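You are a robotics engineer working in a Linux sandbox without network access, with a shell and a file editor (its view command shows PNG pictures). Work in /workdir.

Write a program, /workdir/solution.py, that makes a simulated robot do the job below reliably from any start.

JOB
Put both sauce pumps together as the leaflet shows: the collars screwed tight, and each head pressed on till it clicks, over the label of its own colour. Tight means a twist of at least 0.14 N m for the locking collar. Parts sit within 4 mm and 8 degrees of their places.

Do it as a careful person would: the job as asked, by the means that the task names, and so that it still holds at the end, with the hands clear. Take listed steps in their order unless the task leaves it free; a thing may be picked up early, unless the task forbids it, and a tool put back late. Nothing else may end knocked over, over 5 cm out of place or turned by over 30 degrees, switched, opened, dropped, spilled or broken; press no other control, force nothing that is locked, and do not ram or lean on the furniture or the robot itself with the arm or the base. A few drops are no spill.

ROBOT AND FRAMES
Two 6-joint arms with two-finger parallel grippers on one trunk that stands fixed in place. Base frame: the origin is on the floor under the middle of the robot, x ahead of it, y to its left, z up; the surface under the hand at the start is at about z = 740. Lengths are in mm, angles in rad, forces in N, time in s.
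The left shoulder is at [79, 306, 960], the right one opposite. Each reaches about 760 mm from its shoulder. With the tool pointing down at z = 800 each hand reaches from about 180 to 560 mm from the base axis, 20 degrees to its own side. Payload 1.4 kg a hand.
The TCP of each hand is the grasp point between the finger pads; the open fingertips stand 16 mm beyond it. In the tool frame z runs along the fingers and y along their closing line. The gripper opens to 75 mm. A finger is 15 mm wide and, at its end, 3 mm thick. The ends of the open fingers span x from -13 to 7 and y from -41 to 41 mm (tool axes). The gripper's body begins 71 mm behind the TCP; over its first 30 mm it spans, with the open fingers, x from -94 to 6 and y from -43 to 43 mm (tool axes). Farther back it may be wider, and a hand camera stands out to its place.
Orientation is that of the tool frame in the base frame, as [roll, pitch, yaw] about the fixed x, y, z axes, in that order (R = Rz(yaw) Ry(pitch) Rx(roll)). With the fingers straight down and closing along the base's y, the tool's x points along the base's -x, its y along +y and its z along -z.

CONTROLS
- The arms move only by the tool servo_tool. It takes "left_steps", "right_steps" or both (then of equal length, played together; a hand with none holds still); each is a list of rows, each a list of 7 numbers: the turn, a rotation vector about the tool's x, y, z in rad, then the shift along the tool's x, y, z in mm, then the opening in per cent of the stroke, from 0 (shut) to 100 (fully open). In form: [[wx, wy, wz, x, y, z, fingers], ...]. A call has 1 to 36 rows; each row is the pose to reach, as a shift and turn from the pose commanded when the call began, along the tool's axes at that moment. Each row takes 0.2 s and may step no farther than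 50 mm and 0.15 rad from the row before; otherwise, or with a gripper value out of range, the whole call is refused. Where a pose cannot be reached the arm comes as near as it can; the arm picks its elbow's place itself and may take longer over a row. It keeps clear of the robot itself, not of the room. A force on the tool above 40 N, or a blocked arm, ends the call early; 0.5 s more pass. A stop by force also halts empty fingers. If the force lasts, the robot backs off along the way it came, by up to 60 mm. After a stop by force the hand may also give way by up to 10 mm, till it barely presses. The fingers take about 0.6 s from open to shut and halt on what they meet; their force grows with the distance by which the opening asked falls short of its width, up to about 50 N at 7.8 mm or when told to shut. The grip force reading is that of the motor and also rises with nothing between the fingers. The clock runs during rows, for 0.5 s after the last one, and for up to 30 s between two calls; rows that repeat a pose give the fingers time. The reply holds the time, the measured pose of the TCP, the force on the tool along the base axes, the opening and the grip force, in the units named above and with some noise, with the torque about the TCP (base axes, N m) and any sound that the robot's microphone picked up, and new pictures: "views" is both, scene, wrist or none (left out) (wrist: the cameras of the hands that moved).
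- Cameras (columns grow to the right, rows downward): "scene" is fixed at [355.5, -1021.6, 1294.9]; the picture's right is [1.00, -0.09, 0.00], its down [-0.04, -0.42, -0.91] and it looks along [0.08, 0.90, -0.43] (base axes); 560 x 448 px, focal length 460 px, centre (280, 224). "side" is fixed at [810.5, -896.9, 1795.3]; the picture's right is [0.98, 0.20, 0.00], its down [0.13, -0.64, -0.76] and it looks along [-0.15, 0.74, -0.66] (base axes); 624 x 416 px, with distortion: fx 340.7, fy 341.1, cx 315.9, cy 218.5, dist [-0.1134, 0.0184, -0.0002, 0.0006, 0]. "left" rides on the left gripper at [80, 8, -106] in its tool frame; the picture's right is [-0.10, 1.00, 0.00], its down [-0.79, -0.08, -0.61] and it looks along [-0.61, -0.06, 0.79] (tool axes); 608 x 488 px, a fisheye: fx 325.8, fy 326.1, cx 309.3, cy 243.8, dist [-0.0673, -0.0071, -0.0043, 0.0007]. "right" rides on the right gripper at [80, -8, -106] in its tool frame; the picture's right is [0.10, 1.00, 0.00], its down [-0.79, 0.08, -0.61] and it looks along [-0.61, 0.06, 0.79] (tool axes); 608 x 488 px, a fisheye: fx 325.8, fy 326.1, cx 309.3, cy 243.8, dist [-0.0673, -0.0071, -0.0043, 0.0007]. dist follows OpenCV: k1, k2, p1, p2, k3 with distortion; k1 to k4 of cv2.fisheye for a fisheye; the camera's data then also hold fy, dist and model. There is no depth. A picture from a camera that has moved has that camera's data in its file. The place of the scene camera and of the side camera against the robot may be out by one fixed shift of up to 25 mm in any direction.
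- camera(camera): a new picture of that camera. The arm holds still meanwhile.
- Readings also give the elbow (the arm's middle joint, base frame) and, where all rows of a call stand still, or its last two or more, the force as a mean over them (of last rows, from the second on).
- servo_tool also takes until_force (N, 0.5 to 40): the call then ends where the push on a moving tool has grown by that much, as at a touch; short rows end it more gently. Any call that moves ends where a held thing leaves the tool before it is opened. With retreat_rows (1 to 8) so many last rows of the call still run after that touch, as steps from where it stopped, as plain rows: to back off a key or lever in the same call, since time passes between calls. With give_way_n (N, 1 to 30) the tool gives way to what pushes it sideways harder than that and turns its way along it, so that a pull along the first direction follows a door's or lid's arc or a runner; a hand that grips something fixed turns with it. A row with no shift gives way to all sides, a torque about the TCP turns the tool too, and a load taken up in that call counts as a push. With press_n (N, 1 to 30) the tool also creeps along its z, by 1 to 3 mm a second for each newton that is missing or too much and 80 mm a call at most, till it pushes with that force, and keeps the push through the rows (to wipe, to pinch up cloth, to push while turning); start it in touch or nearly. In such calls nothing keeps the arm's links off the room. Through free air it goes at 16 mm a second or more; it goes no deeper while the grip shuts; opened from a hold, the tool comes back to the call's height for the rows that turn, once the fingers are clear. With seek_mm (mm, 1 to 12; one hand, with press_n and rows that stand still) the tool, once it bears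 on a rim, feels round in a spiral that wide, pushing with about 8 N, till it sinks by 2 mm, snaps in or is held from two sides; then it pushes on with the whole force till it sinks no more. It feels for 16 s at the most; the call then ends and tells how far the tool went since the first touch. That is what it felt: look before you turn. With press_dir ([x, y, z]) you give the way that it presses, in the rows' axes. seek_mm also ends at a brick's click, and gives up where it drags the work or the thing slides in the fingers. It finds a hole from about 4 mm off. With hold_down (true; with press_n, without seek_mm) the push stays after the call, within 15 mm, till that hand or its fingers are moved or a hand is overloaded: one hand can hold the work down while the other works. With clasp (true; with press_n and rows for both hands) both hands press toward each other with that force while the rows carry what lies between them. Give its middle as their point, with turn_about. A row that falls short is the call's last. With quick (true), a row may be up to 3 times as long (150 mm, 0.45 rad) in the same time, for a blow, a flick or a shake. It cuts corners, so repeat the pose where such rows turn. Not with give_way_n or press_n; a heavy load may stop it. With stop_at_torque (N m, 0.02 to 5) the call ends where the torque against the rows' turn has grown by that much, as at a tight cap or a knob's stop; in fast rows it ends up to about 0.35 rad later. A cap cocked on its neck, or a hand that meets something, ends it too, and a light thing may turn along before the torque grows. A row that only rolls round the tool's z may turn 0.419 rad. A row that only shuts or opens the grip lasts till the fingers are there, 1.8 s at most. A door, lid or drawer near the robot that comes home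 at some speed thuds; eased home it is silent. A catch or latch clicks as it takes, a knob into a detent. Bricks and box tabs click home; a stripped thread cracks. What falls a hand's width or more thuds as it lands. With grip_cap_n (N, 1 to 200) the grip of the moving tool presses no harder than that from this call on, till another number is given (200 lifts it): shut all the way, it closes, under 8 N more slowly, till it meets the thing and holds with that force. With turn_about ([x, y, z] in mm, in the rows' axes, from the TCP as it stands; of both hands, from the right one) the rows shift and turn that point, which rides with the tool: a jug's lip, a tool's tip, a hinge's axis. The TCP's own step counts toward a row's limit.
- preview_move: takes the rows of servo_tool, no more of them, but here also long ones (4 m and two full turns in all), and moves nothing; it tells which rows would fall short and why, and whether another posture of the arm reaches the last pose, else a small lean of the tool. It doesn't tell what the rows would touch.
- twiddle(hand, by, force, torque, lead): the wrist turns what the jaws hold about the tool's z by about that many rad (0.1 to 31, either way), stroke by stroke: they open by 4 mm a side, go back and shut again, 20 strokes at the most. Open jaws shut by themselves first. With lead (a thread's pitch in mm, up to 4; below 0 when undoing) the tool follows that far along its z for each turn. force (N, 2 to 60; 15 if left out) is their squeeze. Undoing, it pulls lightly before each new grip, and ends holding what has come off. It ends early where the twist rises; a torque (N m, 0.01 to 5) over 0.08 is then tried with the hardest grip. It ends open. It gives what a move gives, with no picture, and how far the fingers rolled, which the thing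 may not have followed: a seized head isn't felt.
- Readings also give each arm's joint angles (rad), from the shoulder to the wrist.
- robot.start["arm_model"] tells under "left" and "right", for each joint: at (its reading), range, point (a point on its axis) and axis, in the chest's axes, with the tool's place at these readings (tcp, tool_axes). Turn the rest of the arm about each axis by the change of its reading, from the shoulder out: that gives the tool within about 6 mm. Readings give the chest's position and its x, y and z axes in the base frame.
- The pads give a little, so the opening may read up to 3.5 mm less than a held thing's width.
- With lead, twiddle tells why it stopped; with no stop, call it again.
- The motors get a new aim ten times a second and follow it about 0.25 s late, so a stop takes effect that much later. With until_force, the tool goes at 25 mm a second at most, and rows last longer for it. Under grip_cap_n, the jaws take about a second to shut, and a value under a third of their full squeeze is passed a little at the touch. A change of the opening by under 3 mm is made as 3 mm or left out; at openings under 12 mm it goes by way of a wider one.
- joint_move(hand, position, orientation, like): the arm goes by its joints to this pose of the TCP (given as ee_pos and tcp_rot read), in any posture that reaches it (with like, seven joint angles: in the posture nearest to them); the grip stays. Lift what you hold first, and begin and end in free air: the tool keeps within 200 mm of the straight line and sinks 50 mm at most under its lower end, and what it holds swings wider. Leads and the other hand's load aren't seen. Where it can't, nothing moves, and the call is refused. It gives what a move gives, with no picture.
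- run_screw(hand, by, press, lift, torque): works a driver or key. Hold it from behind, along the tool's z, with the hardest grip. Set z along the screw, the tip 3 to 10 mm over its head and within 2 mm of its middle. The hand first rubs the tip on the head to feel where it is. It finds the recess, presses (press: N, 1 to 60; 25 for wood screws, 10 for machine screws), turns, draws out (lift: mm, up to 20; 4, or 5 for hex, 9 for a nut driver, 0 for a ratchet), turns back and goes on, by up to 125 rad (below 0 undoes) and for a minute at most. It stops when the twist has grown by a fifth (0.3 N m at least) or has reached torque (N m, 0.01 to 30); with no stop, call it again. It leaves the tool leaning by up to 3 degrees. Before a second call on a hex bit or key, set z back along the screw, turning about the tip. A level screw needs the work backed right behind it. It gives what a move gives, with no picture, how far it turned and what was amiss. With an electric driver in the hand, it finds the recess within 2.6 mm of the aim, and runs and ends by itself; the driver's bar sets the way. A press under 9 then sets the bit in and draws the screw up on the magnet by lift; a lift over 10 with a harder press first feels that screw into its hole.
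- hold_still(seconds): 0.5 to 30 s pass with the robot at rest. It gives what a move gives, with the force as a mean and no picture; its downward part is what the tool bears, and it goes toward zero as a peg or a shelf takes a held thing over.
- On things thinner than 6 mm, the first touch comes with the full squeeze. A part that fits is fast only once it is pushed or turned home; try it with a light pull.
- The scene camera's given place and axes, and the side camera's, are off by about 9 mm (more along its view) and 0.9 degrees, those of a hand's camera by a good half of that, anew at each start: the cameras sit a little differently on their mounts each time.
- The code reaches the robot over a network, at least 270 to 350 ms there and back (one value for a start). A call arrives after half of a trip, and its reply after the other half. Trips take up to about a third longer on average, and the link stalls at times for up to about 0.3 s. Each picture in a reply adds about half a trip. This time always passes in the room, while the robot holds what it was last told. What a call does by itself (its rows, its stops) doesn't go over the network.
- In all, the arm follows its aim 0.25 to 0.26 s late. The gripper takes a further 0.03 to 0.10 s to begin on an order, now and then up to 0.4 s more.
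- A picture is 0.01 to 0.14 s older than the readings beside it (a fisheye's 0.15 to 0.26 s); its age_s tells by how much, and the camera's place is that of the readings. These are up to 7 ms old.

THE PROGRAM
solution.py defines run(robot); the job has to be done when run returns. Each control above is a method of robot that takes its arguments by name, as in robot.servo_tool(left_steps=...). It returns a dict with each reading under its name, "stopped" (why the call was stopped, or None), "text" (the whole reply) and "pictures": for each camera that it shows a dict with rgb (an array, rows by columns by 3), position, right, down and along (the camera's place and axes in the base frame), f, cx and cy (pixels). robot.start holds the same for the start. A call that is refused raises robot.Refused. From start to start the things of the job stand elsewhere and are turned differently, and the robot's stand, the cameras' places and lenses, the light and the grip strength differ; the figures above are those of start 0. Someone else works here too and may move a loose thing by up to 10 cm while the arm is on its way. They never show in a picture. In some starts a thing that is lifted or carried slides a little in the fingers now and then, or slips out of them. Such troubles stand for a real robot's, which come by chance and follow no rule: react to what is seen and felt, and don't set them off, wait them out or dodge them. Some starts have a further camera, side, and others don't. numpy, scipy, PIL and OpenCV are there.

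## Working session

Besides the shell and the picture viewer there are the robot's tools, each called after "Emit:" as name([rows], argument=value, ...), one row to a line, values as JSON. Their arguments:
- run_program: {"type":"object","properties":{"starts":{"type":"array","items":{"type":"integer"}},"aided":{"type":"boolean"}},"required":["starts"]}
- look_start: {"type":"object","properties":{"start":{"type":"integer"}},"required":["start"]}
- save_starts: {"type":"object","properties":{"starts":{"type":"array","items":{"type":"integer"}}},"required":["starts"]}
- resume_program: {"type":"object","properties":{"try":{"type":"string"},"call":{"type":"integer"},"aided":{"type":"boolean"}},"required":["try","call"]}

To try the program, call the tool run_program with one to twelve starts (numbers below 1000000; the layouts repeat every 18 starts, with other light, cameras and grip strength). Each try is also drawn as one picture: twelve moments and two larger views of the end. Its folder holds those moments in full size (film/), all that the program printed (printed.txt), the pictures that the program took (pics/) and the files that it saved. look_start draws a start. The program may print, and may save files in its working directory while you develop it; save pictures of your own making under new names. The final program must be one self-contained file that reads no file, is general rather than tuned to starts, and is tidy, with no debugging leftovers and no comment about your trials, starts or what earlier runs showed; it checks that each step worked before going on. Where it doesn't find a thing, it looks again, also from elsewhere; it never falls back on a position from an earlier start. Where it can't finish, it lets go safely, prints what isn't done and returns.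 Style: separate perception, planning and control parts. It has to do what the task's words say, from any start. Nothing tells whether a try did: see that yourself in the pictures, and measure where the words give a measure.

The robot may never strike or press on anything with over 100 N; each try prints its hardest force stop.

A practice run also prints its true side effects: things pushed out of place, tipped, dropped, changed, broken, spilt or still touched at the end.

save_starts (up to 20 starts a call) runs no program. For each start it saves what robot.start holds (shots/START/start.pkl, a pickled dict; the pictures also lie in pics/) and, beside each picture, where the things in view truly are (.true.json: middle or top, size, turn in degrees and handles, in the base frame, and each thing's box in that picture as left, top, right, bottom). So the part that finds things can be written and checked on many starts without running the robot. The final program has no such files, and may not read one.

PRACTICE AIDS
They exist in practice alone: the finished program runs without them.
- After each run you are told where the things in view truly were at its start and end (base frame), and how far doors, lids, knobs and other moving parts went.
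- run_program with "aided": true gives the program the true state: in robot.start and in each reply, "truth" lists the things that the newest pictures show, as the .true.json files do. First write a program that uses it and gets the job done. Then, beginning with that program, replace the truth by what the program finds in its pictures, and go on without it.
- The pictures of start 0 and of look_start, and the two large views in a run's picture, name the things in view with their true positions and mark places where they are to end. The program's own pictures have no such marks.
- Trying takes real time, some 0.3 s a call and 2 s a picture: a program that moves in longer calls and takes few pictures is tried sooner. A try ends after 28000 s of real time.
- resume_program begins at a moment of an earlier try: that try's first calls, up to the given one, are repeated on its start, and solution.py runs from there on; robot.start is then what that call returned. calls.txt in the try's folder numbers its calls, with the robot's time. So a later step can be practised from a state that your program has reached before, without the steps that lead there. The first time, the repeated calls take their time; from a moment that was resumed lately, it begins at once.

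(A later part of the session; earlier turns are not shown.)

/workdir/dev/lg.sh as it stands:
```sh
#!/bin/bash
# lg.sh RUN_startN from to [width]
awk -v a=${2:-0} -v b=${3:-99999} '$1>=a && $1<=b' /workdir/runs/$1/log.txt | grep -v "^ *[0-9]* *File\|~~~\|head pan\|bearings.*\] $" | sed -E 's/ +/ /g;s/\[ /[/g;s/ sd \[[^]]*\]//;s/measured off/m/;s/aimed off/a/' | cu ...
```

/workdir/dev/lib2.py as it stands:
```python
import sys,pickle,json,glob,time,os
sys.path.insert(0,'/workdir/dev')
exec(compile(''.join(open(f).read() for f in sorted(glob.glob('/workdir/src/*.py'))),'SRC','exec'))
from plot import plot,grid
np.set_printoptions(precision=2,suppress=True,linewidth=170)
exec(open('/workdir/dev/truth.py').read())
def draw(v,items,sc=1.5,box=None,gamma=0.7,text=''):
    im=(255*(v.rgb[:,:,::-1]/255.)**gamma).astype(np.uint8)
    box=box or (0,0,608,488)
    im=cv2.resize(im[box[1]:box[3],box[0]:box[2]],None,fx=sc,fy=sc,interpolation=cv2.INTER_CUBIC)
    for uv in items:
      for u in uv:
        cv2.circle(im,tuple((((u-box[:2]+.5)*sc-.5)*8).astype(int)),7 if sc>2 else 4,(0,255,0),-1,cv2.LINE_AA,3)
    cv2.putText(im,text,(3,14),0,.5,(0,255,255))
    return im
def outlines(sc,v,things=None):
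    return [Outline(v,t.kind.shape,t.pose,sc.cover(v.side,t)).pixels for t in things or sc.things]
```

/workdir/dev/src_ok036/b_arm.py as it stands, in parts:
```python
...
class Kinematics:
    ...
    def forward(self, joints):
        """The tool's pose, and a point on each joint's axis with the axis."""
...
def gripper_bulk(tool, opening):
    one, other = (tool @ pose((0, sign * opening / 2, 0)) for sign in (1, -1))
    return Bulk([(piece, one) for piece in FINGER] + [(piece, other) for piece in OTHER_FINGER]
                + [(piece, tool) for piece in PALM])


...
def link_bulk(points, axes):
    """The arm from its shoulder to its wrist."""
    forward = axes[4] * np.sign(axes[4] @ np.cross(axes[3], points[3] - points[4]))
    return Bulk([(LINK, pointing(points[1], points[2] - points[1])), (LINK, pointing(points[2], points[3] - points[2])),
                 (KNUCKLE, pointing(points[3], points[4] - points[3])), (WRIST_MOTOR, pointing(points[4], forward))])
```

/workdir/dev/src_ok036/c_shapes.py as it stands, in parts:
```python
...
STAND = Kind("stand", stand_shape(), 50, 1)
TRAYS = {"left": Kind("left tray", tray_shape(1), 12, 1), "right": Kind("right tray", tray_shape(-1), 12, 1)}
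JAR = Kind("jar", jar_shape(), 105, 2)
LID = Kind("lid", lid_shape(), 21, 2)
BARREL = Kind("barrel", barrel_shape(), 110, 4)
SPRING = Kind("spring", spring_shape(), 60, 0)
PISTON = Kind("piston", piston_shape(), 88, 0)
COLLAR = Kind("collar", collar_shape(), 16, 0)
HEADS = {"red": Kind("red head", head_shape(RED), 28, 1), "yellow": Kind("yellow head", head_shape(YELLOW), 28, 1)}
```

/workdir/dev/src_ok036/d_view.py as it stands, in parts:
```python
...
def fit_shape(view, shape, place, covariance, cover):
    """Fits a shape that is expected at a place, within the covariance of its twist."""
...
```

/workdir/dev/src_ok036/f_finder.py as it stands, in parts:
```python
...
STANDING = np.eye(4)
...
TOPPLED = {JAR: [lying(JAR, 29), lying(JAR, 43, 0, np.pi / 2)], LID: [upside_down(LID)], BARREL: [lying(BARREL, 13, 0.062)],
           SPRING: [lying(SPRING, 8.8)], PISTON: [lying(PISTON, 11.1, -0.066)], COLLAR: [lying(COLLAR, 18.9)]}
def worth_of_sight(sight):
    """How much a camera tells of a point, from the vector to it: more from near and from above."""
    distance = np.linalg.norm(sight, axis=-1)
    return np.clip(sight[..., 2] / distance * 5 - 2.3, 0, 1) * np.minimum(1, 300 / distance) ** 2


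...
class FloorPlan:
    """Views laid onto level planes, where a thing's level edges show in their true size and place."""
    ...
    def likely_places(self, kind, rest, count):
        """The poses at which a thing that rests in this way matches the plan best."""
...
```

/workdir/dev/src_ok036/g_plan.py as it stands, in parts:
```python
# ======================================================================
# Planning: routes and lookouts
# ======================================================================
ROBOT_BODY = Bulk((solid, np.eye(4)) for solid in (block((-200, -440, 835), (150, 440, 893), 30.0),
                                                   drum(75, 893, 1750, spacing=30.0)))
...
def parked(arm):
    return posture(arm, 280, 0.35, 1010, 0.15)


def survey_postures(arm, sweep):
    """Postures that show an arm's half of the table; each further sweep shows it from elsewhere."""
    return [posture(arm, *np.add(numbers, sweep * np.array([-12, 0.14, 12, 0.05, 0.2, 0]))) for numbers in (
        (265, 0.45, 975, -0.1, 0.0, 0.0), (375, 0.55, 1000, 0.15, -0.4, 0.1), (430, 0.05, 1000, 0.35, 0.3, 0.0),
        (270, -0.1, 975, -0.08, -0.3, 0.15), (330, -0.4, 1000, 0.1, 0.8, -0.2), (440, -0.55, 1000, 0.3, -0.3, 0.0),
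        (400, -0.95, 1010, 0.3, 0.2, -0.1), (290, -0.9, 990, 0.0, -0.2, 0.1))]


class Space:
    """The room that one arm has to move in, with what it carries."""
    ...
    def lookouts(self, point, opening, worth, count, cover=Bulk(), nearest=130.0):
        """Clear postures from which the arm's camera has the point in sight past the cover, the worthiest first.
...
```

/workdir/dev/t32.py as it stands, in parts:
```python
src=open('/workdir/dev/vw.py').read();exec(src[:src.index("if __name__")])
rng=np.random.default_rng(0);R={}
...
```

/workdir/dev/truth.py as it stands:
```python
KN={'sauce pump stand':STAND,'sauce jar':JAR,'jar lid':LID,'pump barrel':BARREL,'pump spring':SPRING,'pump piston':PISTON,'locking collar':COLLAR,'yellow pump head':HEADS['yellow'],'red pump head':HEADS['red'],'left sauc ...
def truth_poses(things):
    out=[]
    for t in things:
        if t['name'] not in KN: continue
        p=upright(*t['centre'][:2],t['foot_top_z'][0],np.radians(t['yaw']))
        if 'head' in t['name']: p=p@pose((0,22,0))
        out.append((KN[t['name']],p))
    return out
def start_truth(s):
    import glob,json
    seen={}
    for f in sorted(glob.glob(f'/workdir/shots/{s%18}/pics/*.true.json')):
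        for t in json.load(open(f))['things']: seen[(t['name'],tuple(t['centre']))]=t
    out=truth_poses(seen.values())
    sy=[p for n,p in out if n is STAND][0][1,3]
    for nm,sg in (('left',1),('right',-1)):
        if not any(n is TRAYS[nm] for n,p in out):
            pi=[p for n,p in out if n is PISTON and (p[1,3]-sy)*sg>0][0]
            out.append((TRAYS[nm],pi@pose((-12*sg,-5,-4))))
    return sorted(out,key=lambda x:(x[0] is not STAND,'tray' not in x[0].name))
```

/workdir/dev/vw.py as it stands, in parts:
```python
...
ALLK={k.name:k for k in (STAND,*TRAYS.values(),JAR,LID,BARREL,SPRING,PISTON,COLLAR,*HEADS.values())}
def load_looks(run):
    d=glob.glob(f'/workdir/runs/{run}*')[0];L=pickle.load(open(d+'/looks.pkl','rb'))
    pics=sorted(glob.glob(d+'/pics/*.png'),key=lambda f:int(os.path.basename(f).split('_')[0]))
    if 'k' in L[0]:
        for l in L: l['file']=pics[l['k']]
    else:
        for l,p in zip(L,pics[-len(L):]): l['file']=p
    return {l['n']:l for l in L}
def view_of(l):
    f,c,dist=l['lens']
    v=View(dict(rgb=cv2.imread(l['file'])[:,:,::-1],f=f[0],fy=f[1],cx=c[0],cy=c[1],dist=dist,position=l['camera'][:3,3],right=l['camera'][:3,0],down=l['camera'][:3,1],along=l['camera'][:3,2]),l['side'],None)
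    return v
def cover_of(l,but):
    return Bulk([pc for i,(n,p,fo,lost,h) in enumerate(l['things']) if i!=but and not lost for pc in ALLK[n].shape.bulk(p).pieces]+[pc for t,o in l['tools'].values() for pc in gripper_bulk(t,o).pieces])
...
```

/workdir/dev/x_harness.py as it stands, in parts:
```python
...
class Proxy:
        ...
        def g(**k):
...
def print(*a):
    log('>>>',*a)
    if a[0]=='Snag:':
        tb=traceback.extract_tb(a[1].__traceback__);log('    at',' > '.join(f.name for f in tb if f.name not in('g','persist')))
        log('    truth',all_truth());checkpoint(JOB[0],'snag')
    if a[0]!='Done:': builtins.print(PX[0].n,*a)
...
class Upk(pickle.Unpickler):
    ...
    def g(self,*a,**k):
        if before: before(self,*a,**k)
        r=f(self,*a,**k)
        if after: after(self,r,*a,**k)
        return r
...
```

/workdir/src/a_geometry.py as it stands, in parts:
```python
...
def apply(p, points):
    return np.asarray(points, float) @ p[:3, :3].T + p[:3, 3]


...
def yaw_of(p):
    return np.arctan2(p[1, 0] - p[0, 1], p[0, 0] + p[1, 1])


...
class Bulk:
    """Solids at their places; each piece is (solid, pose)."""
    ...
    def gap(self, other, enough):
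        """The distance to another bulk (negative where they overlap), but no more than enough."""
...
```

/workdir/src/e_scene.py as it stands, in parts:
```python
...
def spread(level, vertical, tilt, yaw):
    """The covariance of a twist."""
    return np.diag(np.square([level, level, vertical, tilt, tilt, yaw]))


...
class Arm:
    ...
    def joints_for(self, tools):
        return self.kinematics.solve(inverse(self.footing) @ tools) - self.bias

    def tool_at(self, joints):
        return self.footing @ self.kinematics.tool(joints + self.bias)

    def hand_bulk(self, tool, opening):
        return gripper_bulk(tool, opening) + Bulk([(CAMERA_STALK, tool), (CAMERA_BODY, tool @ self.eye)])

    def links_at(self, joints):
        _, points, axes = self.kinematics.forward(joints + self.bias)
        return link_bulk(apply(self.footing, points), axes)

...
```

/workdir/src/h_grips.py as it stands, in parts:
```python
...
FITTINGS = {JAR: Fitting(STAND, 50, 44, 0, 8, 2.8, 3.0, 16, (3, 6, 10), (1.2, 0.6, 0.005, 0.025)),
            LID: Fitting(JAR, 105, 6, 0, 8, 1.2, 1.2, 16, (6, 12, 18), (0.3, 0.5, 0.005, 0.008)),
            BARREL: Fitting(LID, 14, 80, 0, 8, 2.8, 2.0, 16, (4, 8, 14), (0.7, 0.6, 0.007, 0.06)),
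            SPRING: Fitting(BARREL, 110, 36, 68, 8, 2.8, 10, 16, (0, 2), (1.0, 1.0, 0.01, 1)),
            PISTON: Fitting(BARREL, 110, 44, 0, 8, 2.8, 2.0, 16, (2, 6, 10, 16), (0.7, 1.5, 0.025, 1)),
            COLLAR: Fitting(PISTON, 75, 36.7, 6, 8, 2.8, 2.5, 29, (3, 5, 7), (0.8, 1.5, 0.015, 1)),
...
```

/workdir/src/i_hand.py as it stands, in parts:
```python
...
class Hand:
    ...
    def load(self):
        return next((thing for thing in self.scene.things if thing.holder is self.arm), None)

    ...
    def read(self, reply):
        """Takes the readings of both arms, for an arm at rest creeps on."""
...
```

```bash
cd /workdir; export OMP_NUM_THREADS=1 OPENBLAS_NUM_THREADS=1; cat dev/lib3.py | head -20; cat > dev/ck.py <<'EOF'
# load a checkpoint offline
exec(open('/workdir/dev/lib2.py').read())
ALLK={k.name:k for k in (STAND,*TRAYS.values(),JAR,LID,BARREL,SPRING,PISTON,COLLAR,*HEADS.values())}
class Upk(pickle.Unpickler):
    def persistent_load(s,p): return None if p[0]=='robot' else ALLK[p[1]] if p[0]=='kind' else globals()[p[1]]
def load_ck(run,n):
    job=Upk(open(f'/workdir/runs/{run}/ck_{n}.pkl','rb')).load()
    for s in job.seats: s.fitting=FITTINGS[s.part.kind]
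    return job
EOF
cat > dev/t35.py <<'EOF'
exec(open('/workdir/dev/ck.py').read())
for run,n,side in (('037_start8',98,'left'),('037_start8',108,'left'),('037_start11',124,'left'),('037_start11',242,'left'),('037_start12',51,'right')):
    job=load_ck(run,n);arm=job.scene.arms[side];k=arm.kinematics;q=arm.stance.joints
    tool,pts,axes=k.forward(q)
    print(run,n,'q',q,'tcp',tool[:3,3].round(),'z',tool[:3,2],'x',tool[:3,0]);print('  pts',pts[1:].round().tolist(),'cam',apply(tool,arm.eye[:3,3]).round())
    hand=arm.hand_bulk(tool,75);links=link_bulk(pts,axes)
    print('  hand-body',[round(Bulk([p]).gap(ROBOT_BODY,200)) for p in hand.pieces],'links-body',[round(Bulk([p]).gap(ROBOT_BODY,200)) for p in links.pieces])
    print('  hand-upper',[round(Bulk([p]).gap(Bulk(links.pieces[:1]),200)) for p in hand.pieces],'hand-fore',[round(Bulk([p]).gap(Bulk(links.pieces[1:2]),200)) for p in hand.pieces],'knuckle',[round(Bulk([p]).gap(Bulk(links.pieces[2:3]),200)) for p in hand.pieces])
print(k.range,k.base,k.points)
EOF
python dev/t35.py
```

```text
exec(open('/workdir/dev/lib2.py').read())
exec(open('/workdir/dev/x_harness.py').read())
LOGF[0]=sys.stdout
class Dummy: start=None;Refused=Exception
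PX[0]=Proxy(Dummy)
def setarm(hand,q,opening=None):
    hand.scene.take_stances({hand.side:Stance(q,np.zeros(6),hand.arm.stance.opening if opening is None else opening)});hand.command=q.copy()
037_start8 98 q [-0.64 -1.25  2.77  1.21  0.65  0.85] tcp [186. 205. 967.] z [ 0.67 -0.49 -0.56] x [-0.4  -0.87  0.28]
  pts [[76.0, 312.0, 960.0], [-125.0, 162.0, 1043.0], [69.0, 307.0, 1115.0], [93.0, 325.0, 1047.0], [93.0, 325.0, 1047.0]] cam [  78.  186. 1046.]
  hand-body [32, 31, 93, 101, 38, 74, 83, 82] links-body [16, 84, 110, 122]
  hand-upper [61, 1, 82, 64, -10, 2, 28, 38] hand-fore [156, 96, 156, 93, 64, -17, 43, 32] knuckle [80, 39, 104, 45, 15, -41, 14, 67]
037_start8 108 q [-0.63 -1.21  2.76  1.2   0.65  0.84] tcp [187. 205. 968.] z [ 0.65 -0.51 -0.56] x [-0.41 -0.86  0.3 ]
  pts [[76.0, 312.0, 960.0], [-123.0, 166.0, 1054.0], [74.0, 310.0, 1118.0], [96.0, 327.0, 1049.0], [96.0, 327.0, 1049.0]] cam [  80.  189. 1049.]
  hand-body [33, 32, 93, 101, 39, 75, 83, 85] links-body [16, 89, 109, 123]
  hand-upper [61, 2, 80, 67, -8, 4, 30, 38] hand-fore [156, 96, 155, 92, 64, -17, 43, 33] knuckle [80, 39, 104, 45, 15, -41, 14, 68]
037_start11 124 q [ 0.53 -0.93  2.37  1.02  1.81  0.26] tcp [212. 244. 999.] z [ 0.65 -0.11 -0.75] x [-0.74  0.14 -0.66]
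  pts [[77.0, 290.0, 960.0], [-106.0, 397.0, 1117.0], [96.0, 279.0, 1210.0], [137.0, 255.0, 1153.0], [137.0, 255.0, 1153.0]] cam [  79.  273. 1024.]
  hand-body [90, 103, 88, 95, 106, 138, 132, 98] links-body [14, 134, 168, 176]
  hand-upper [73, 76, 70, 73, 75, 95, 19, -12] hand-fore [177, 112, 177, 106, 71, -14, 65, 69] knuckle [117, 50, 122, 62, 25, -20, 13, 68]
037_start11 242 q [-0.21 -0.81  2.61  0.81  0.63  0.24] tcp [214. 189. 983.] z [ 0.46 -0.73 -0.51] x [-0.88 -0.33 -0.33]
  pts [[79.0, 304.0, 960.0], [-107.0, 264.0, 1142.0], [139.0, 317.0, 1146.0], [176.0, 325.0, 1082.0], [176.0, 325.0, 1082.0]] cam [  88.  243. 1006.]
  hand-body [57, 55, 94, 94, 63, 114, 91, 74] links-body [15, 162, 114, 118]
  hand-upper [75, 38, 90, 71, 30, 76, 14, -4] hand-fore [150, 88, 149, 73, 47, -16, 42, 56] knuckle [86, 45, 107, 45, 15, -38, 10, 71]
037_start12 51 q [ 0.77 -0.26  2.45  0.84  2.52  0.23] tcp [ 269. -278.  941.] z [ 0.62 -0.54 -0.57] x [-0.77 -0.56 -0.3 ]
  pts [[74.0, -286.0, 960.0], [25.0, -334.0, 1215.0], [193.0, -170.0, 1124.0], [200.0, -164.0, 1050.0], [200.0, -164.0, 1050.0]] cam [ 156. -268.  981.]
  hand-body [75, 56, 102, 97, 57, 93, 55, 51] links-body [27, 136, 115, 109]
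  hand-upper [100, 96, 100, 96, 92, 114, 29, 11] hand-fore [150, 82, 150, 80, 47, -16, 47, 70] knuckle [98, 44, 106, 44, 14, -38, 8, 56]
[[-2.58  3.02]
 [-1.54  2.06]
 [ 0.03  3.05]
 [-1.54  1.54]
 [ 0.03  3.11]
 [-2.06  2.06]] [  59.9 -299.9  919.1] [[  59.9  -299.9   919.1 ]
 [  79.94 -299.9   960.  ]
 [  79.91 -299.9  1223.98]
 [ 324.94 -299.9  1284.  ]
 [ 324.91 -299.9  1210.  ]
 [ 324.91 -299.9  1210.  ]]
```

```bash
cd /workdir; cat /sys/fs/cgroup/memory.events /sys/fs/cgroup/memory.peak /sys/fs/cgroup/memory.max 2>&1 | head; dmesg 2>/dev/null | tail -5 | cut -c1-200; ls -la runs/037_start9 runs/037_start9/pics | head -30; ls runs/037_start9/pics | wc -l; df -h /workdir | tail -1; du -sh runs
```

```text
cat: /sys/fs/cgroup/memory.events: No such file or directory
cat: /sys/fs/cgroup/memory.peak: No such file or directory
cat: /sys/fs/cgroup/memory.max: No such file or directory
runs/037_start9:
total 1444
drwxr-xr-x  4 agent agent    4096 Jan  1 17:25 .
drwxr-xr-x 66 agent agent    4096 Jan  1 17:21 ..
-rw-r--r--  1 agent agent     985 Jan  1  1970 calls.txt
-rw-r--r--  1 agent agent   49645 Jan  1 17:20 ck_0.pkl
drwxr-xr-x  2 agent agent    4096 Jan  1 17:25 film
-rw-r--r--  1 agent agent 1259390 Jan  1  1970 film.png
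-rw-r--r--  1 agent agent     338 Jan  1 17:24 log.txt
drwxr-xr-x  2 agent agent    4096 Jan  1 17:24 pics
-rw-r--r--  1 agent agent       0 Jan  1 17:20 printed.txt
-rw-r--r--  1 agent agent  135667 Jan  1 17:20 solution.py

runs/037_start9/pics:
total 10656
drwxr-xr-x 2 agent agent   4096 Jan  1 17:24 .
drwxr-xr-x 4 agent agent   4096 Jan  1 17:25 ..
-rw-r--r-- 1 agent agent    275 Jan  1  1970 000_left.json
-rw-r--r-- 1 agent agent 459715 Jan  1  1970 000_left.png
-rw-r--r-- 1 agent agent    276 Jan  1  1970 000_right.json
-rw-r--r-- 1 agent agent 419738 Jan  1  1970 000_right.png
-rw-r--r-- 1 agent agent    198 Jan  1  1970 000_scene.json
-rw-r--r-- 1 agent agent 430708 Jan  1  1970 000_scene.png
-rw-r--r-- 1 agent agent    277 Jan  1  1970 000_side.json
-rw-r--r-- 1 agent agent 443085 Jan  1  1970 000_side.png
-rw-r--r-- 1 agent agent    273 Jan  1  1970 005_left.json
-rw-r--r-- 1 agent agent 462659 Jan  1  1970 005_left.png
-rw-r--r-- 1 agent agent    275 Jan  1  1970 008_left.json
-rw-r--r-- 1 agent agent 454529 Jan  1  1970 008_left.png
-rw-r--r-- 1 agent agent    275 Jan  1  1970 010_left.json
48
/dev/vda        252G  4.8G   77G   6% /
3.1G	runs
```

```bash
cd /workdir; export OMP_NUM_THREADS=1 OPENBLAS_NUM_THREADS=1; cat > dev/t36.py <<'EOF'
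import resource,tracemalloc
exec(open('/workdir/dev/ck.py').read())
src=open('/workdir/dev/vw.py').read();exec(src[src.index('def load_looks'):src.index('def cover_of')])
rss=lambda:resource.getrusage(resource.RUSAGE_SELF).ru_maxrss//1024
print('base',rss())
L=load_looks('037_start4');ks=sorted(L)[:22];views=[view_of(L[k]) for k in ks]
for v,k in zip(views,ks): v.cover=gripper_bulk(*L[k]['tools'][v.side])
print('views',rss())
tracemalloc.start()
def T(name,f):
    tracemalloc.reset_peak();b=tracemalloc.get_traced_memory()[0];t=time.process_time();r=f();print(name,'peak +%d MB'%((tracemalloc.get_traced_memory()[1]-b)/1e6),'rss',rss(),'%.1fs'%(time.process_time()-t));return r
plan=T('plan',lambda:FloorPlan(views))
for kind in (HEADS['red'],JAR,PISTON):
    r=T(kind.name,lambda:plan.likely_places(kind,STANDING,3));print([(*p[:2,3].round(),round(yaw_of(p),2)) for p in r])
T('lying',lambda:plan.likely_places(JAR,TOPPLED[JAR][0],3))
T('cloth',plan.cloth)
job=load_ck('037_start4',83);sc=job.scene
T('lookouts',lambda:Space(sc,sc.arms['left']).lookouts(np.array([350,40,800.]),75,lambda o:worth_of_sight(o),4))
T('fit',lambda:fit_shape(views[-1],STAND.shape,job.eyes.stand.pose,spread(15,15,.05,.05),Bulk()))
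EOF
python dev/t36.py 2>&1 | sed 's/np.float64//g'
cat > dev/t37.py <<'EOF'
exec(open('/workdir/dev/ck.py').read())
def selfgap(arm,tool):
    q=arm.joints_for(tool);return arm.hand_bulk(tool,60).gap(Bulk(arm.links_at(q).pieces[:1]),200)
for s in (4,6,7,8,11,13,14):
    run='037_start%d'%s;n=max(int(f.split('_')[-1][:-4]) for f in glob.glob(f'runs/{run}/ck_*'));job=load_ck(run,n)
    L=pickle.load(open(f'runs/{run}/looks.pkl','rb'));g=[]
    for l in L:
        held=any(h==l['side'] for *_,h in l['things'])
        g.append((round(selfgap(job.scene.arms[l['side']],l['tools'][l['side']][0])),held))
    print(s,'free',sorted({a for a,h in g if not h})[:10],'held',sorted({a for a,h in g if h})[:10])
arm=job.scene.arms['left']
print('parked',selfgap(arm,arm.tool_at(parked(arm))),[[round(selfgap(arm,arm.tool_at(q))) for q in survey_postures(arm,k)] for k in range(3)])
print([round(selfgap(arm,arm.tool_at(np.r_[parked(arm)[:5],r]))) for r in np.arange(-2,2.1,.5)])
EOF
python dev/t37.py
```

```text
base 83
views 222
plan peak +29 MB rss 243 0.2s
red head peak +281 MB rss 517 6.2s
[((638.0), (-160.0), (1.73)), ((639.0), (-141.0), (1.15)), ((702.0), (-156.0), (-1.61))]
jar peak +184 MB rss 517 2.3s
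[((456.0), (-345.0), (1.73)), ((405.0), (24.0), (2.48)), ((321.0), (33.0), (2.4))]
piston peak +112 MB rss 517 3.2s
[((406.0), (-262.0), (0.0)), ((398.0), (364.0), (0.0)), ((450.0), (-519.0), (0.0))]
lying peak +304 MB rss 538 5.4s
cloth peak +14 MB rss 538 1.0s
lookouts peak +91 MB rss 538 1.5s
fit peak +110 MB rss 538 0.3s
4 free [51, 52, 53, 54, 58, 59, 60, 61, 62, 63] held [68, 76, 81, 82, 83, 84, 85, 86, 87, 88]
6 free [37, 40, 49, 51, 52, 53, 54, 60, 62, 63] held [57, 62, 84, 86, 89, 90, 91, 92, 93, 94]
7 free [28, 29, 32, 36, 38, 41, 64, 65, 66, 67] held [19, 20, 21, 22, 24, 25, 26, 27, 29, 30]
8 free [50, 96, 97, 118, 119, 137, 139, 146, 150, 160] held [127, 147, 148, 156, 160, 164, 166, 167]
11 free [54, 55, 56, 57, 60, 63, 64, 69, 70, 72] held [76, 77, 83, 85, 87, 90, 93, 94, 96, 97]
13 free [15, 16, 17, 19, 37, 42, 45, 48, 49, 50] held [42, 55, 56, 67, 73, 77, 81, 94, 95, 96]
14 free [49, 50, 51, 54, 55, 56, 64, 66, 68, 69] held [49, 64, 74, 76, 78, 80, 81, 82, 83, 84]
parked 61.92947132732232 [[52, 89, 110, 44, 88, 100, 112, 54], [46, 76, 116, 45, 112, 112, 106, 55], [42, 82, 161, 43, 130, 116, 99, 49]]
[140, 152, 131, 86, 62, 89, 133, 154, 133]
```

```bash
cd /workdir; export OMP_NUM_THREADS=1 OPENBLAS_NUM_THREADS=1; python dev/st.py 037 2>&1 | cut -c1-200; echo; dev/lg.sh 037_start4 78 90 170 | grep -v "truth"; echo; dev/lg.sh 037_start11 66 96 170 | grep -v "truth\|look"
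```

```text
start4 ja1/3 ja1/3 li1/18 li1/6 ba1/4 ba1/4 sp1/0 sp1/0 pi1/2 pi1/2 co1/7 co1/7 he1/16 he2/16
start5 ja5/3 ja1/3 li1/6 li1/6 ba1/4 ba1/4 sp1/0 sp1/0 pi1/2 pi3/6 co1/5 co1/5 he1/20 he1/16
start6 ja2/3 ja1/3 li1/6 li1/6 ba1/4 ba1/4 sp1/0 sp1/0 pi1/2 pi1/6 co1/5 co1/3 he1/16 he1/16
start7 ja1/3 ja1/3 li1/6 li1/6 ba2/4 ba1/4 sp1/0 sp1/0 pi1/6 pi1/2 co1/5 co1/5 he1/16 he1/12
start8 ja1/3
start9 
start10 ja2/3 ja1/3 li1/6 li3/6 ba2/4 ba1/4 sp2/2 sp1/0 pi17/6 pi2/6 co2/7 co1/5 he1/20 he1/20
start11 ja1/3 ja1/3 li3/6 li1/6 ba1/4 ba1/4 sp1/0 sp1/0 pi1/6 pi1/6 co1/7 co1/7 he1/16 he1/20
start12 
start13 ja1/3 ja2/3 li1/6 li1/6 ba1/4 ba1/4 sp1/0 sp1/0 pi1/2 pi1/6 co1/3 co2/5 he1/16 he1/12
start14 ja1/3 ja1/3 li1/6 li1/6 ba1/4 ba1/4 sp1/0 sp1/0 pi1/6 pi1/6 co1/5 co1/3 he1/12 he1/16
start15 ja1/3 ja1/3 li3/12 li1/6 ba1/4 ba1/4 sp1/0 sp1/0 pi2/6 pi1/6 co1/5 co1/5 he1/16 he1/16
q_jar [0.12 0.44 0.48 0.51 0.52 0.53] 82
jar lat max 3.4 z -44.0..-41.4 tilt max 5.2 q 0.49..0.82 yaw max 0.5
q_lid [0.06 0.59 0.65 0.71 0.71 0.74] 62
lid lat max 1.6 z -6.4..-4.4 tilt max 1.1 q 0.68..0.85 yaw max 1.1
q_barrel [0.49 0.55 0.57 0.57 0.57 0.59] 60
barrel lat max 2.7 z -81.0..-79.4 tilt max 1.3 q 0.57..0.89 yaw max 1.3
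q_spring [0.64 0.68 0.7  0.7  0.71 0.71] 54
spring lat max 19.9 z -38.3..-27.8 tilt max 2.6 q 0.22..0.60 yaw max 5.2
q_piston [0.63 0.67 0.67 0.67 0.68 0.69] 60
piston lat max 3.4 z -44.0..-41.5 tilt max 1.8 q 0.59..0.74 yaw max 2.6
q_collar [0.65 0.66 0.69 0.7  0.71 0.71] 57
collar lat max 1.5 z -37.1..-35.5 tilt max 0.9 q 0.62..0.80 yaw max 32.5
screwed lat max 3.3 z -42.9..-41.0 tilt max 1.0 q 0.00..0.00 yaw max 62.5
q_yellowh [0.67 0.69 0.71 0.71 0.71 0.72] 39
head lat max 1.8 z -12.3..-10.6 tilt max 1.7 q 0.61..0.88 yaw max 0.8
q_redhead [0.75 0.76 0.77 0.78 0.79 0.79] 30

 78 look r *stand:0.85/180 *jar:0.59/127
 78 m [-0.6 -1.5 -42.9] rot [-0.1 0.1 -0.1] q 0.65 st 0.0 | jar [390 3 799] y137 t0 sta [352 39 765] y137 t0
 82 look l *stand:0.75/158 *jar:0.71/77
 83 look r *stand:0.78/158 *jar:0.79/138
 83 m [-1.3 -0.8 -43.4] rot [0.5 0.6 -0.1] q 0.76 st 0.0 | jar [390 3 798] y137 t0 sta [352 39 765] y137 t0
 83 >>> Snag: the left arm has no clear route
 83 at do > withdraw > travel > route
 83 CHECKPOINT snag t 268.1 wall 581 cpu 74
 86 TAKE jar right at [385. 3. 747.] tilt 1 pitch 10 cost 0.9 h 80
 88 look r *jar:0.84/123
 90 look r *jar:0.81/136

 67 m [-1.2 -0.1 -28.4] rot [-0.6 0.7 0. ] q 0.67 st 0.0 | jar [445 98 811] y-180 t1 sta [394 97 765] y-180 t0
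 68 lowered (3, 3) off [-2.1 1.4 -41.4] rot [-0.1 0.5 0.2] F [-0.5 1.2 6.7] M [-0.24 -0.03 0. ]
 70 m [-1.2 2.6 -39.4] rot [-0.5 0.7 0.1] q 0.57 st 0.0 | jar [445 99 799] y-180 t0 sta [394 97 765] y-180 t0
 71 lowered (3, 3) off [-1.3 3.6 -39.7] rot [0.2 0.4 0.1] F [0.5 1.5 7.2] M [-0.18 0.05 -0.11]
 73 SHIFTED jar
 73 m [-1. 2.8 -40.5] rot [-0.3 0.3 0.3] q 0.59 st 0.0 | jar [445 99 798] y-180 t0 sta [394 97 765] y-180 t0
 74 lowered (3, 6) off [-1.2 3. -40.9] rot [-0.1 0.3 0.2] F [-0.1 1.5 9.2] M [-0.17 0.31 -0.02]
 76 SHIFTED jar
 76 m [-0. 2.9 -40.6] rot [-0.2 -0.2 0.2] q 0.57 st 0.0 | jar [445 99 799] y-180 t0 sta [394 97 765] y-180 t0
 77 lowered (6, 10) off [-0.3 4. -41.1] rot [0.5 0.6 0.2] F [-1.9 2.8 10.3] M [-0.19 -0.34 -0.07]
 79 m [-0.5 2.4 -42.5] rot [0.3 0.1 0.3] q 0.58 st 0.0 | jar [445 99 799] y-180 t1 sta [394 97 765] y-180 t0
 84 SHIFTED jar
 84 m [-6.9 -1.8 -41.2] rot [-2.1 3.2 -0.2] q 0.59 st 0.0 | jar [445 99 798] y-180 t0 sta [394 97 765] y-180 t0
 84 >>> Snag: the jar does not sit right
 84 at do > check
 84 CHECKPOINT snag t 259.5 wall 591 cpu 73
 87 TAKE jar left at [434. 97. 749.] tilt 4 pitch 10 cost 1.0 h 80
 93 SHIFTED FAR jar
 96 gripped 57.6 15.6 place [15.2 -0. 96.1] F [1.4 -1. -0.2] M [0.07 0.04 -0.02]
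```

```bash
cd /workdir; export OMP_NUM_THREADS=1 OPENBLAS_NUM_THREADS=1; dev/lg.sh 037_start11 76 90 170 | grep "look\|SHIFT\|bear"; python dev/vw.py 037_start11 83,84 110 2.2 01 2
```

```text
 76 SHIFTED jar
 76 look l *stand:0.88/407 *jar:0.60/130
 78 look r *stand:0.73/127 *jar:0.65/55
 79 look l *stand:0.88/408 *jar:0.55/130
 83 look r *stand:0.75/126 *jar:0.56/86
 84 SHIFTED jar
 84 look l *stand:0.87/346 *jar:0.61/126
 89 look l *jar:0.64/114
```

View /workdir/v/a.jpg

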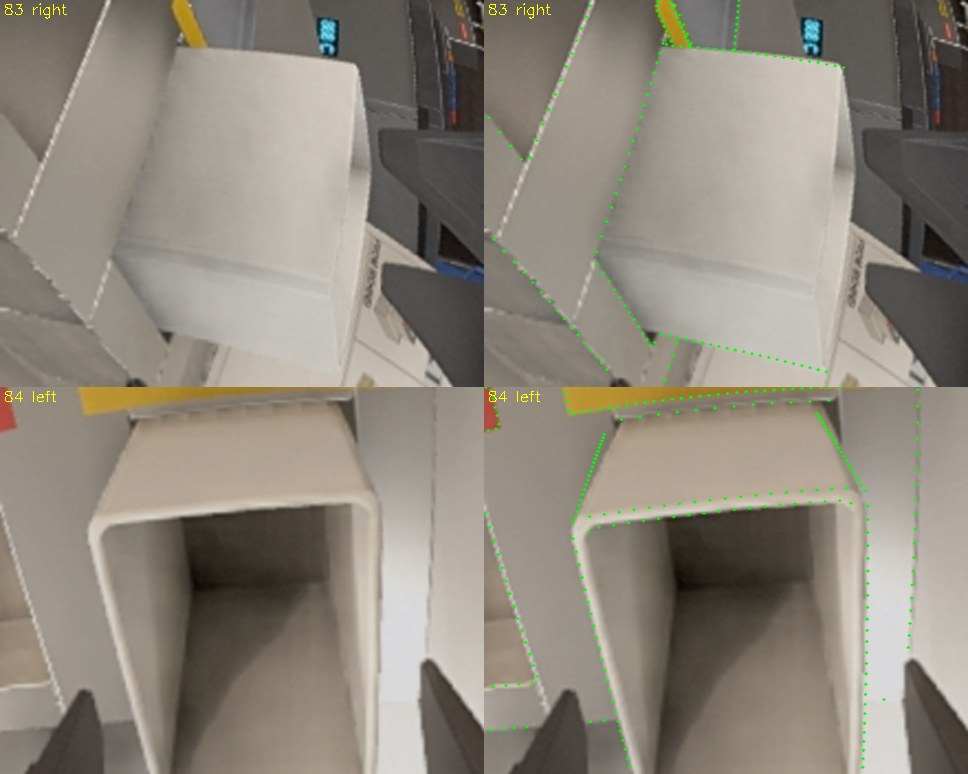

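```bash
cd /workdir; dev/lg.sh 037_start13 676 712 150 | grep -v "truth\|  *look.*zzz"; echo; dev/lg.sh 037_start15 184 204 150 | grep -v truth; echo;  dev/lg.sh 037_start13 118 126 150 | grep -v "truth"
```

```text
 676 look l lid:0.43/45 collar:0.44/45 piston:0.44/29 *piston:0.42/12 *collar:0.78/58
 676 m [-0.6 0.8 26.2] rot [0.7 0.8 10.9] q 0.76 st 0.8 | col [410 74 954] y26 t2 pis [411 74 889] y-132 t0
 677 a [0.7 1.2 6.1] rot [-0.3 -1.1 -0.2] at mouth [0.3 1.48]
 678 look r lid:0.27/74 *piston:0.54/12 *collar:0.95/21
 679 look l lid:0.37/61 *piston:0.00/0 *collar:0.77/58
 679 m [0.4 2. 6.7] rot [-0.6 -1.1 0.1] q 0.81 st 0.8 | col [411 75 934] y15 t1 pis [411 74 889] y-132 t0
 687 a [-1.2 -1. 6.4] rot [-0.6 -0.9 -0.1] at mouth [-1.63 -0.62]
 688 dipped off [-2.3 -0.7 -5.6] rot [0.2 0.5 -0.2] at mouth [-1.84 -1.12] F [0. 0.9 0.3] M [0. 0.04 0.02]
 689 look r lid:0.28/77 *piston:0.00/0 *collar:0.93/20
 690 look l lid:0.40/65 *piston:0.62/9 *collar:0.73/54
 690 m [-2.6 -0.9 -6.1] rot [0.1 0.7 -3.2] q 0.77 st 0.6 | col [408 73 921] y15 t1 pis [411 74 889] y-132 t1
 691 lowered (0, 3) off [-0.7 0.1 -10.7] rot [-0.2 -1.1 -0.2] F [2.2 -1.9 5.7] M [0.02 0.01 -0.05]
 692 look r lid:0.26/77 *piston:0.00/0 *collar:0.88/20
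 693 look l lid:0.35/61 *piston:0.36/13 *collar:0.71/55
 693 m [-0.9 -1. -11. ] rot [-0.4 -1.1 9.5] q 0.75 st 0.7 | col [410 74 917] y18 t1 pis [412 75 889] y-132 t1
 694 lowered (3, 5) off [-3. 3.3 -33. ] rot [1. 1.1 0.3] F [-0.2 0.6 5.3] M [0.06 -0.05 0.03]
 695 look r lid:0.33/77 *piston:0.00/0 *collar:0.49/16
 696 SHIFTED collar
 696 look l lid:0.30/73 *piston:0.41/35 *collar:0.78/48
 696 m [-0.8 1.6 -30.2] rot [-6.1 -5.3 2.9] q 0.70 st 0.6 | col [409 77 896] y12 t9 pis [409 77 889] y-135 t5
 696 >>> Snag: the collar is not in its mouth
 696 at do > push_home
 696 CHECKPOINT snag t 1945.0 wall 3436 cpu 192
 700 look l *collar:0.83/59
 700 SET DOWN [310. 348. 744.]
 702 look l *collar:0.84/58
 705 lowered (0, 2) off [-93.7 275.8 -175.6] rot [-0.4 -0.2 63.9] F [1.3 0.6 5.6] M [-0.15 0.06 -0.02]
 709 look l *collar:0.76/68
 709 TAKE collar left at [312. 349. 744.] tilt 0 pitch 10 cost 0.7 h 3
 711 look l *collar:0.88/43

 184 look l *jar:0.65/10 *lid:0.87/177
 184 m [-0.8 0.3 -6.1] rot [-0.1 0.7 -0.3] q 0.83 st 0.0 | lid [385 19 856] y-166 t1 jar [385 19 798] y-167 t0
 185 >>> Done: fitting the yellow pump's lid
 185 CHECKPOINT fitting the red pump's lid t 566.4 wall 1013 cpu 104
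 185 TAKE lid right at [343. -346. 743.] tilt 0 pitch -0 cost 0.6 h 8
 188 look r *lid:0.65/134
 190 look r *lid:0.06/197
 190 >>> Snag: the lid is not where it was
 190 at do > fetch > pick_up > take > reach_for > inspect
 190 CHECKPOINT snag t 581.6 wall 1031 cpu 106
 194 look r 
 197 look r 
 199 look r 
 201 look r 
 201 finds lid 4 views [423 -315 744]/t0:0.69 [291 -6 842]/t0:0.30
 202 TAKE lid right at [423. -315. 744.] tilt 0 pitch -0 cost 2.6 h 16
 204 look r *lid:0.59/134

 118 lowered (3, 3) off [-1.8 2.8 -42.2] rot [0.5 0.5 0.2] F [1.7 0. 11. ] M [-0.21 0.15 -0.01]
 119 look r *stand:0.83/228 *jar:0.72/35
 120 look l *stand:0.87/106 *jar:0.57/132
 120 m [-1.2 2.8 -43.2] rot [0.5 0. 0.3] q 0.60 st 0.0 | jar [413 74 799] y-172 t0 sta [363 66 765] y8 t0
 124 look r *stand:0.82/232 *jar:0.84/52
 125 SHIFTED jar
 125 look l *stand:0.76/91 *jar:0.61/132
 125 m [-9.7 2.7 -40.9] rot [-0.4 5. -1. ] q 0.67 st 0.0 | jar [413 74 798] y-172 t0 sta [363 66 765] y8 t0
 125 >>> Snag: the jar does not sit right
 125 at do > check
 125 CHECKPOINT snag t 404.5 wall 788 cpu 82
```

```bash
cd /workdir; dev/lg.sh 037_start10 172 215 140 | grep -v "look\|  *a \["; echo ...; dev/lg.sh 037_start10 348 385 140 | grep -v "look\|  *a \["; echo ...;  dev/lg.sh 037_start10 450 490 140 | grep -v "look\|  *a \["; grep -h "truth" runs/037_start10/log.txt | sed -n '3,5p' | tr -s ' ' | cut -c1-560
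```

```text
 179 gripped 57.7 16.5 place [44. 0. 86.7] F [1.2 -0.3 0. ] M [0.02 -0.01 0. ]
 182 ! servo_tool stopped in row 7 (left hand): the held thing left the tool; the commanded pose is now the measured one ['stopped in row 7 
 182 >>> Snag: a part slipped out of the left hand
 182 at do > bring > travel > follow > play > notice_drops
 182 truth sta [471 129 765] y38 t0 jar [586 491 814] y-94 t1 lid [440 504 754] y-94 t0 bar [598 410 799] y-94 t0 spr [553 340 774] y-94 t0 
 182 CHECKPOINT snag t 585.5 wall 965 cpu 103
 194 finds jar 4 views [590 485 744]/t0:0.66 [512 159 790]/t0:0.00
 195 TAKE jar left at [590. 485. 744.] tilt 0 pitch 30 cost 2.2 h 80
 203 gripped 57.7 16.2 place [43.7 0. 87.9] F [0.9 0.4 0. ] M [0.03 0.06 -0.01]
 211 SHIFTED jar
 211 m [-3.8 4.2 11.2] rot [-0.5 3.1 -1.1] q 0.61 st 0.1 | jar [508 165 855] y-142 t1 sta [471 129 765] y38 t0
 215 m [0.6 -0.2 5.9] rot [-1. 0.1 -0.2] q 0.65 st 0.1 | jar [511 159 849] y-141 t2 sta [471 129 765] y38 t0
...
 354 gripped 25.5 26.2 place [65.7 -0. 91.4] F [-1. -0.4 0.3] M [0.03 0.05 0.01]
 355 ! servo_tool stopped in row 6 (right hand): the held thing left the tool; the commanded pose is now the measured one ['stopped in row 6
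 355 >>> Snag: a part slipped out of the right hand
 355 at do > fetch > pick_up > rise > slide > trace > follow > play > notice_drops
 355 truth sta [471 129 765] y38 t0 jar [513 162 798] y-142 t0 lid [513 162 856] y-143 t1 bar [598 410 799] y-94 t0 spr [553 340 774] y-94 t
 355 CHECKPOINT snag t 1057.7 wall 1603 cpu 138
 370 finds barrel 4 views [567 -387 740]/t0:0.69 [353 -339 744]/t0:0.27
 371 TAKE barrel right at [567. -387. 740.] tilt 0 pitch 40 cost 3.1 h 95
...
 454 gripped 24.8 28.9 place [52.2 0. 100.9] F [-3.2 0. 0. ] M [0.01 0.02 0. ]
 457 ! servo_tool stopped in row 4 (left hand): the held thing left the tool; the commanded pose is now the measured one ['stopped in row 4 
 457 >>> Snag: a part slipped out of the left hand
 457 at do > bring > travel > follow > play > notice_drops
 457 truth sta [471 129 765] y38 t0 jar [513 162 798] y-142 t0 lid [513 162 856] y-143 t1 bar [595 409 816] y-94 t1 spr [553 340 774] y-94 t
 457 CHECKPOINT snag t 1352.5 wall 1963 cpu 151
 468 finds barrel 3 views [597 411 744]/t0:0.57 [477 294 740]/t0:0.26
 471 TAKE barrel left at [597. 411. 744.] tilt 0 pitch 30 cost 2.0 h 95
 487 gripped 25.2 28.3 place [51.4 -0. 100. ] F [-1.7 0.3 0.2] M [0. -0.01 -0.01]
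 182 truth sta [471 129 765] y38 t0 jar [586 491 814] y-94 t1 lid [440 504 754] y-94 t0 bar [598 410 799] y-94 t0 spr [553 340 774] y-94 t0 pis [503 417 788] y-94 t0 jar [429 98 798] y38 t0 lid [ 382 -291 754] y-173 t0 bar [ 583 -385 795] y180 t0 spr [ 563 -140 774] y-90 t0 pis [ 508 -213 788] y-90 t0 col [463 352 752] y-4 t0 hea [ 396 -195 758] y-90 t0 col [ 473 -145 752] y0 t0 hea [390 408 758] y-94 t0 tra [499 430 749] y-94 t0
 355 truth sta [471 129 765] y38 t0 jar [513 162 798] y-142 t0 lid [513 162 856] y-143 t1 bar [598 410 799] y-94 t0 spr [553 340 774] y-94 t0 pis [503 417 788] y-94 t0 jar [429 97 798] y38 t0 lid [429 97 856] y-142 t0 bar [ 583 -385 795] y180 t0 spr [ 563 -140 774] y-90 t0 pis [ 508 -213 788] y-90 t0 col [463 352 752] y-4 t0 hea [ 396 -195 758] y-90 t0 col [ 473 -145 752] y0 t0 hea [390 408 758] y-94 t0 t-s [ 538 -537 784] y0 t0
 457 truth sta [471 129 765] y38 t0 jar [513 162 798] y-142 t0 lid [513 162 856] y-143 t1 bar [595 409 816] y-94 t1 spr [553 340 774] y-94 t0 pis [503 417 788] y-94 t0 jar [431 99 798] y38 t0 lid [431 98 855] y-142 t0 bar [430 98 834] y-142 t0 spr [ 563 -140 774] y-90 t0 pis [ 508 -213 788] y-90 t0 col [463 352 752] y-4 t0 hea [ 396 -195 758] y-90 t0 col [ 473 -145 752] y0 t0 hea [390 408 758] y-94 t0 tra [499 429 749] y-94 t0
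```

```bash
cd /workdir; dev/lg.sh 037_start10 625 700 165 | grep -v "bearings"
```

```text
 625 look r *barrel:0.77/45 *spring:0.00/0
 626 look l *barrel:0.75/49 *spring:0.38/11
 626 m [-0.5 1.1 -34.2] rot [-0.1 0.2 -0. ] q 0.35 st 0.4 | spr [510 162 883] y-130 t0 bar [511 162 834] y-142 t0
 630 look r *barrel:0.79/44 *spring:0.30/22
 631 look l *barrel:0.72/43 *spring:0.17/27
 631 m [-0.8 1.3 -34.3] rot [-0.1 0.2 0.1] q 0.22 st 0.3 | spr [433 98 815] y-42 t0 bar [511 162 834] y-142 t0
 632 >>> Done: fitting the red pump's spring
 632 CHECKPOINT fitting the yellow pump's piston t 1828.0 wall 2631 cpu 179
 632 TAKE piston right at [506. -217. 744.] tilt 0 pitch 40 cost 2.9 h 60
 635 look r *piston:0.74/58
 637 look r *piston:0.69/68
 640 look r *piston:0.67/78
 645 gripped 10.7 23.4 place [43.9 0. 63.8] F [-0.6 0.1 -0.1] M [0. 0.01 0.04]
 647 look r *piston:0.73/61
 649 look r *barrel:0.68/47
 651 look l *barrel:0.68/67 *piston:0.63/68
 652 look r *barrel:0.76/47 *piston:0.58/66
 652 m [-1.7 -2.1 9. ] rot [-1.5 1.7 -5. ] q 0.60 st 0.2 | pis [431 97 941] y-51 t2 bar [432 98 834] y-142 t0
 656 a [1.4 -1.4 4.9] rot [0.4 -0.5 -0.2] at mouth [1. -1.94]
 657 look l *barrel:0.72/57 *piston:0.57/71
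 658 look r *barrel:0.79/52 *piston:0.55/67
 658 m [0.5 -1.2 5.5] rot [0.2 -0.4 0.5] q 0.56 st 0.2 | pis [432 97 938] y-46 t2 bar [432 98 834] y-142 t0
 665 a [1.3 0.7 7. ] rot [0.6 -0.5 0. ] at mouth [0.74 0.03]
 666 dipped off [0.8 -0.1 -0.3] rot [0.2 0.1 -0. ] at mouth [0.82 -0.02] F [0. 0.3 1. ] M [-0.05 0.01 0. ]
 667 look l *barrel:0.72/52 *piston:0.50/63
 668 look r *barrel:0.85/47 *piston:0.53/52
 668 m [0.7 -1.3 -1.2] rot [-0.7 0. -1.8] q 0.51 st 0.3 | pis [433 97 931] y-47 t1 bar [432 98 834] y-142 t0
 670 a [1.4 -0.4 6.4] rot [0.6 -0.6 -0.2] at mouth [0.92 -1.03]
 671 look l *barrel:0.76/58 *piston:0.51/73
 672 look r *barrel:0.71/52 *piston:0.57/62
 672 m [1.4 -0.5 7.3] rot [0.3 -0.9 0.6] q 0.54 st 0.3 | pis [433 97 939] y-45 t2 bar [432 98 834] y-142 t0
 673 a [1. 0.3 7.3] rot [0.5 -0.2 -0.1] at mouth [0.47 -0.37]
 674 dipped off [-0. -0.2 -2.2] rot [-0.1 0.5 0. ] at mouth [0.16 0.03] F [-2.1 -0.7 2.7] M [-0.06 0.02 -0.02]
 675 look l *barrel:0.71/53 *piston:0.59/63
 676 look r *barrel:0.82/47 *piston:0.54/51
 676 m [0.4 -0.6 -2.7] rot [-0.5 0.4 -0.4] q 0.57 st 0.3 | pis [433 98 929] y-46 t1 bar [432 98 834] y-142 t0
 678 a [1.4 -1.1 6.8] rot [0.5 -0.6 -0.3] at mouth [0.85 -1.77]
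 679 SHIFTED barrel
 679 look l *barrel:0.67/58 *piston:0.53/73
 680 look r *barrel:0.84/53 *piston:0.59/61
 680 m [3.5 -0.6 7.3] rot [0.4 -0.9 0.7] q 0.55 st 0.4 | pis [434 96 939] y-45 t2 bar [431 97 834] y-142 t0
 681 a [0.6 0.1 5.5] rot [0.6 -0.5 -0. ] at mouth [0.12 -0.44]
 682 dipped off [-0.4 -0.7 -2.7] rot [0.1 0.3 0.1] at mouth [-0.18 -0.42] F [-1.3 -1.8 0.7] M [-0.04 -0.01 -0.01]
 683 look l *barrel:0.65/51 *piston:0.62/63
 684 look r *barrel:0.75/46 *piston:0.50/51
 684 m [0.3 -1.1 -3.2] rot [-0.2 0.1 0.7] q 0.56 st 0.2 | pis [432 96 929] y-46 t2 bar [431 97 834] y-142 t0
 686 a [2. -0.1 6.8] rot [0.2 -0.5 0. ] at mouth [1.5 -0.81]
 687 look l *barrel:0.56/58 *piston:0.57/74
 688 look r *barrel:0.73/53 *piston:0.61/61
 688 m [1.6 -0.9 7.1] rot [0.3 -0.5 -0. ] q 0.58 st 0.3 | pis [433 96 939] y-47 t2 bar [432 99 834] y-142 t0
 696 a [1.3 -0.3 6.2] rot [0.4 -0.5 -0.1] at mouth [0.79 -0.9 ]
 697 dipped off [2. -1.7 0.6] rot [0. -0. -0.] at mouth [1.9 -1.74] F [-0.5 -0.1 2.7] M [-0.03 0.04 -0.03]
 698 look l *barrel:0.77/55 *piston:0.52/65
 699 look r *barrel:0.90/45 *piston:0.57/50
 699 m [1.4 -1.9 0.1] rot [0. -0.2 -0.4] q 0.54 st 0.4 | pis [433 96 932] y-47 t2 bar [432 99 834] y-142 t0
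```

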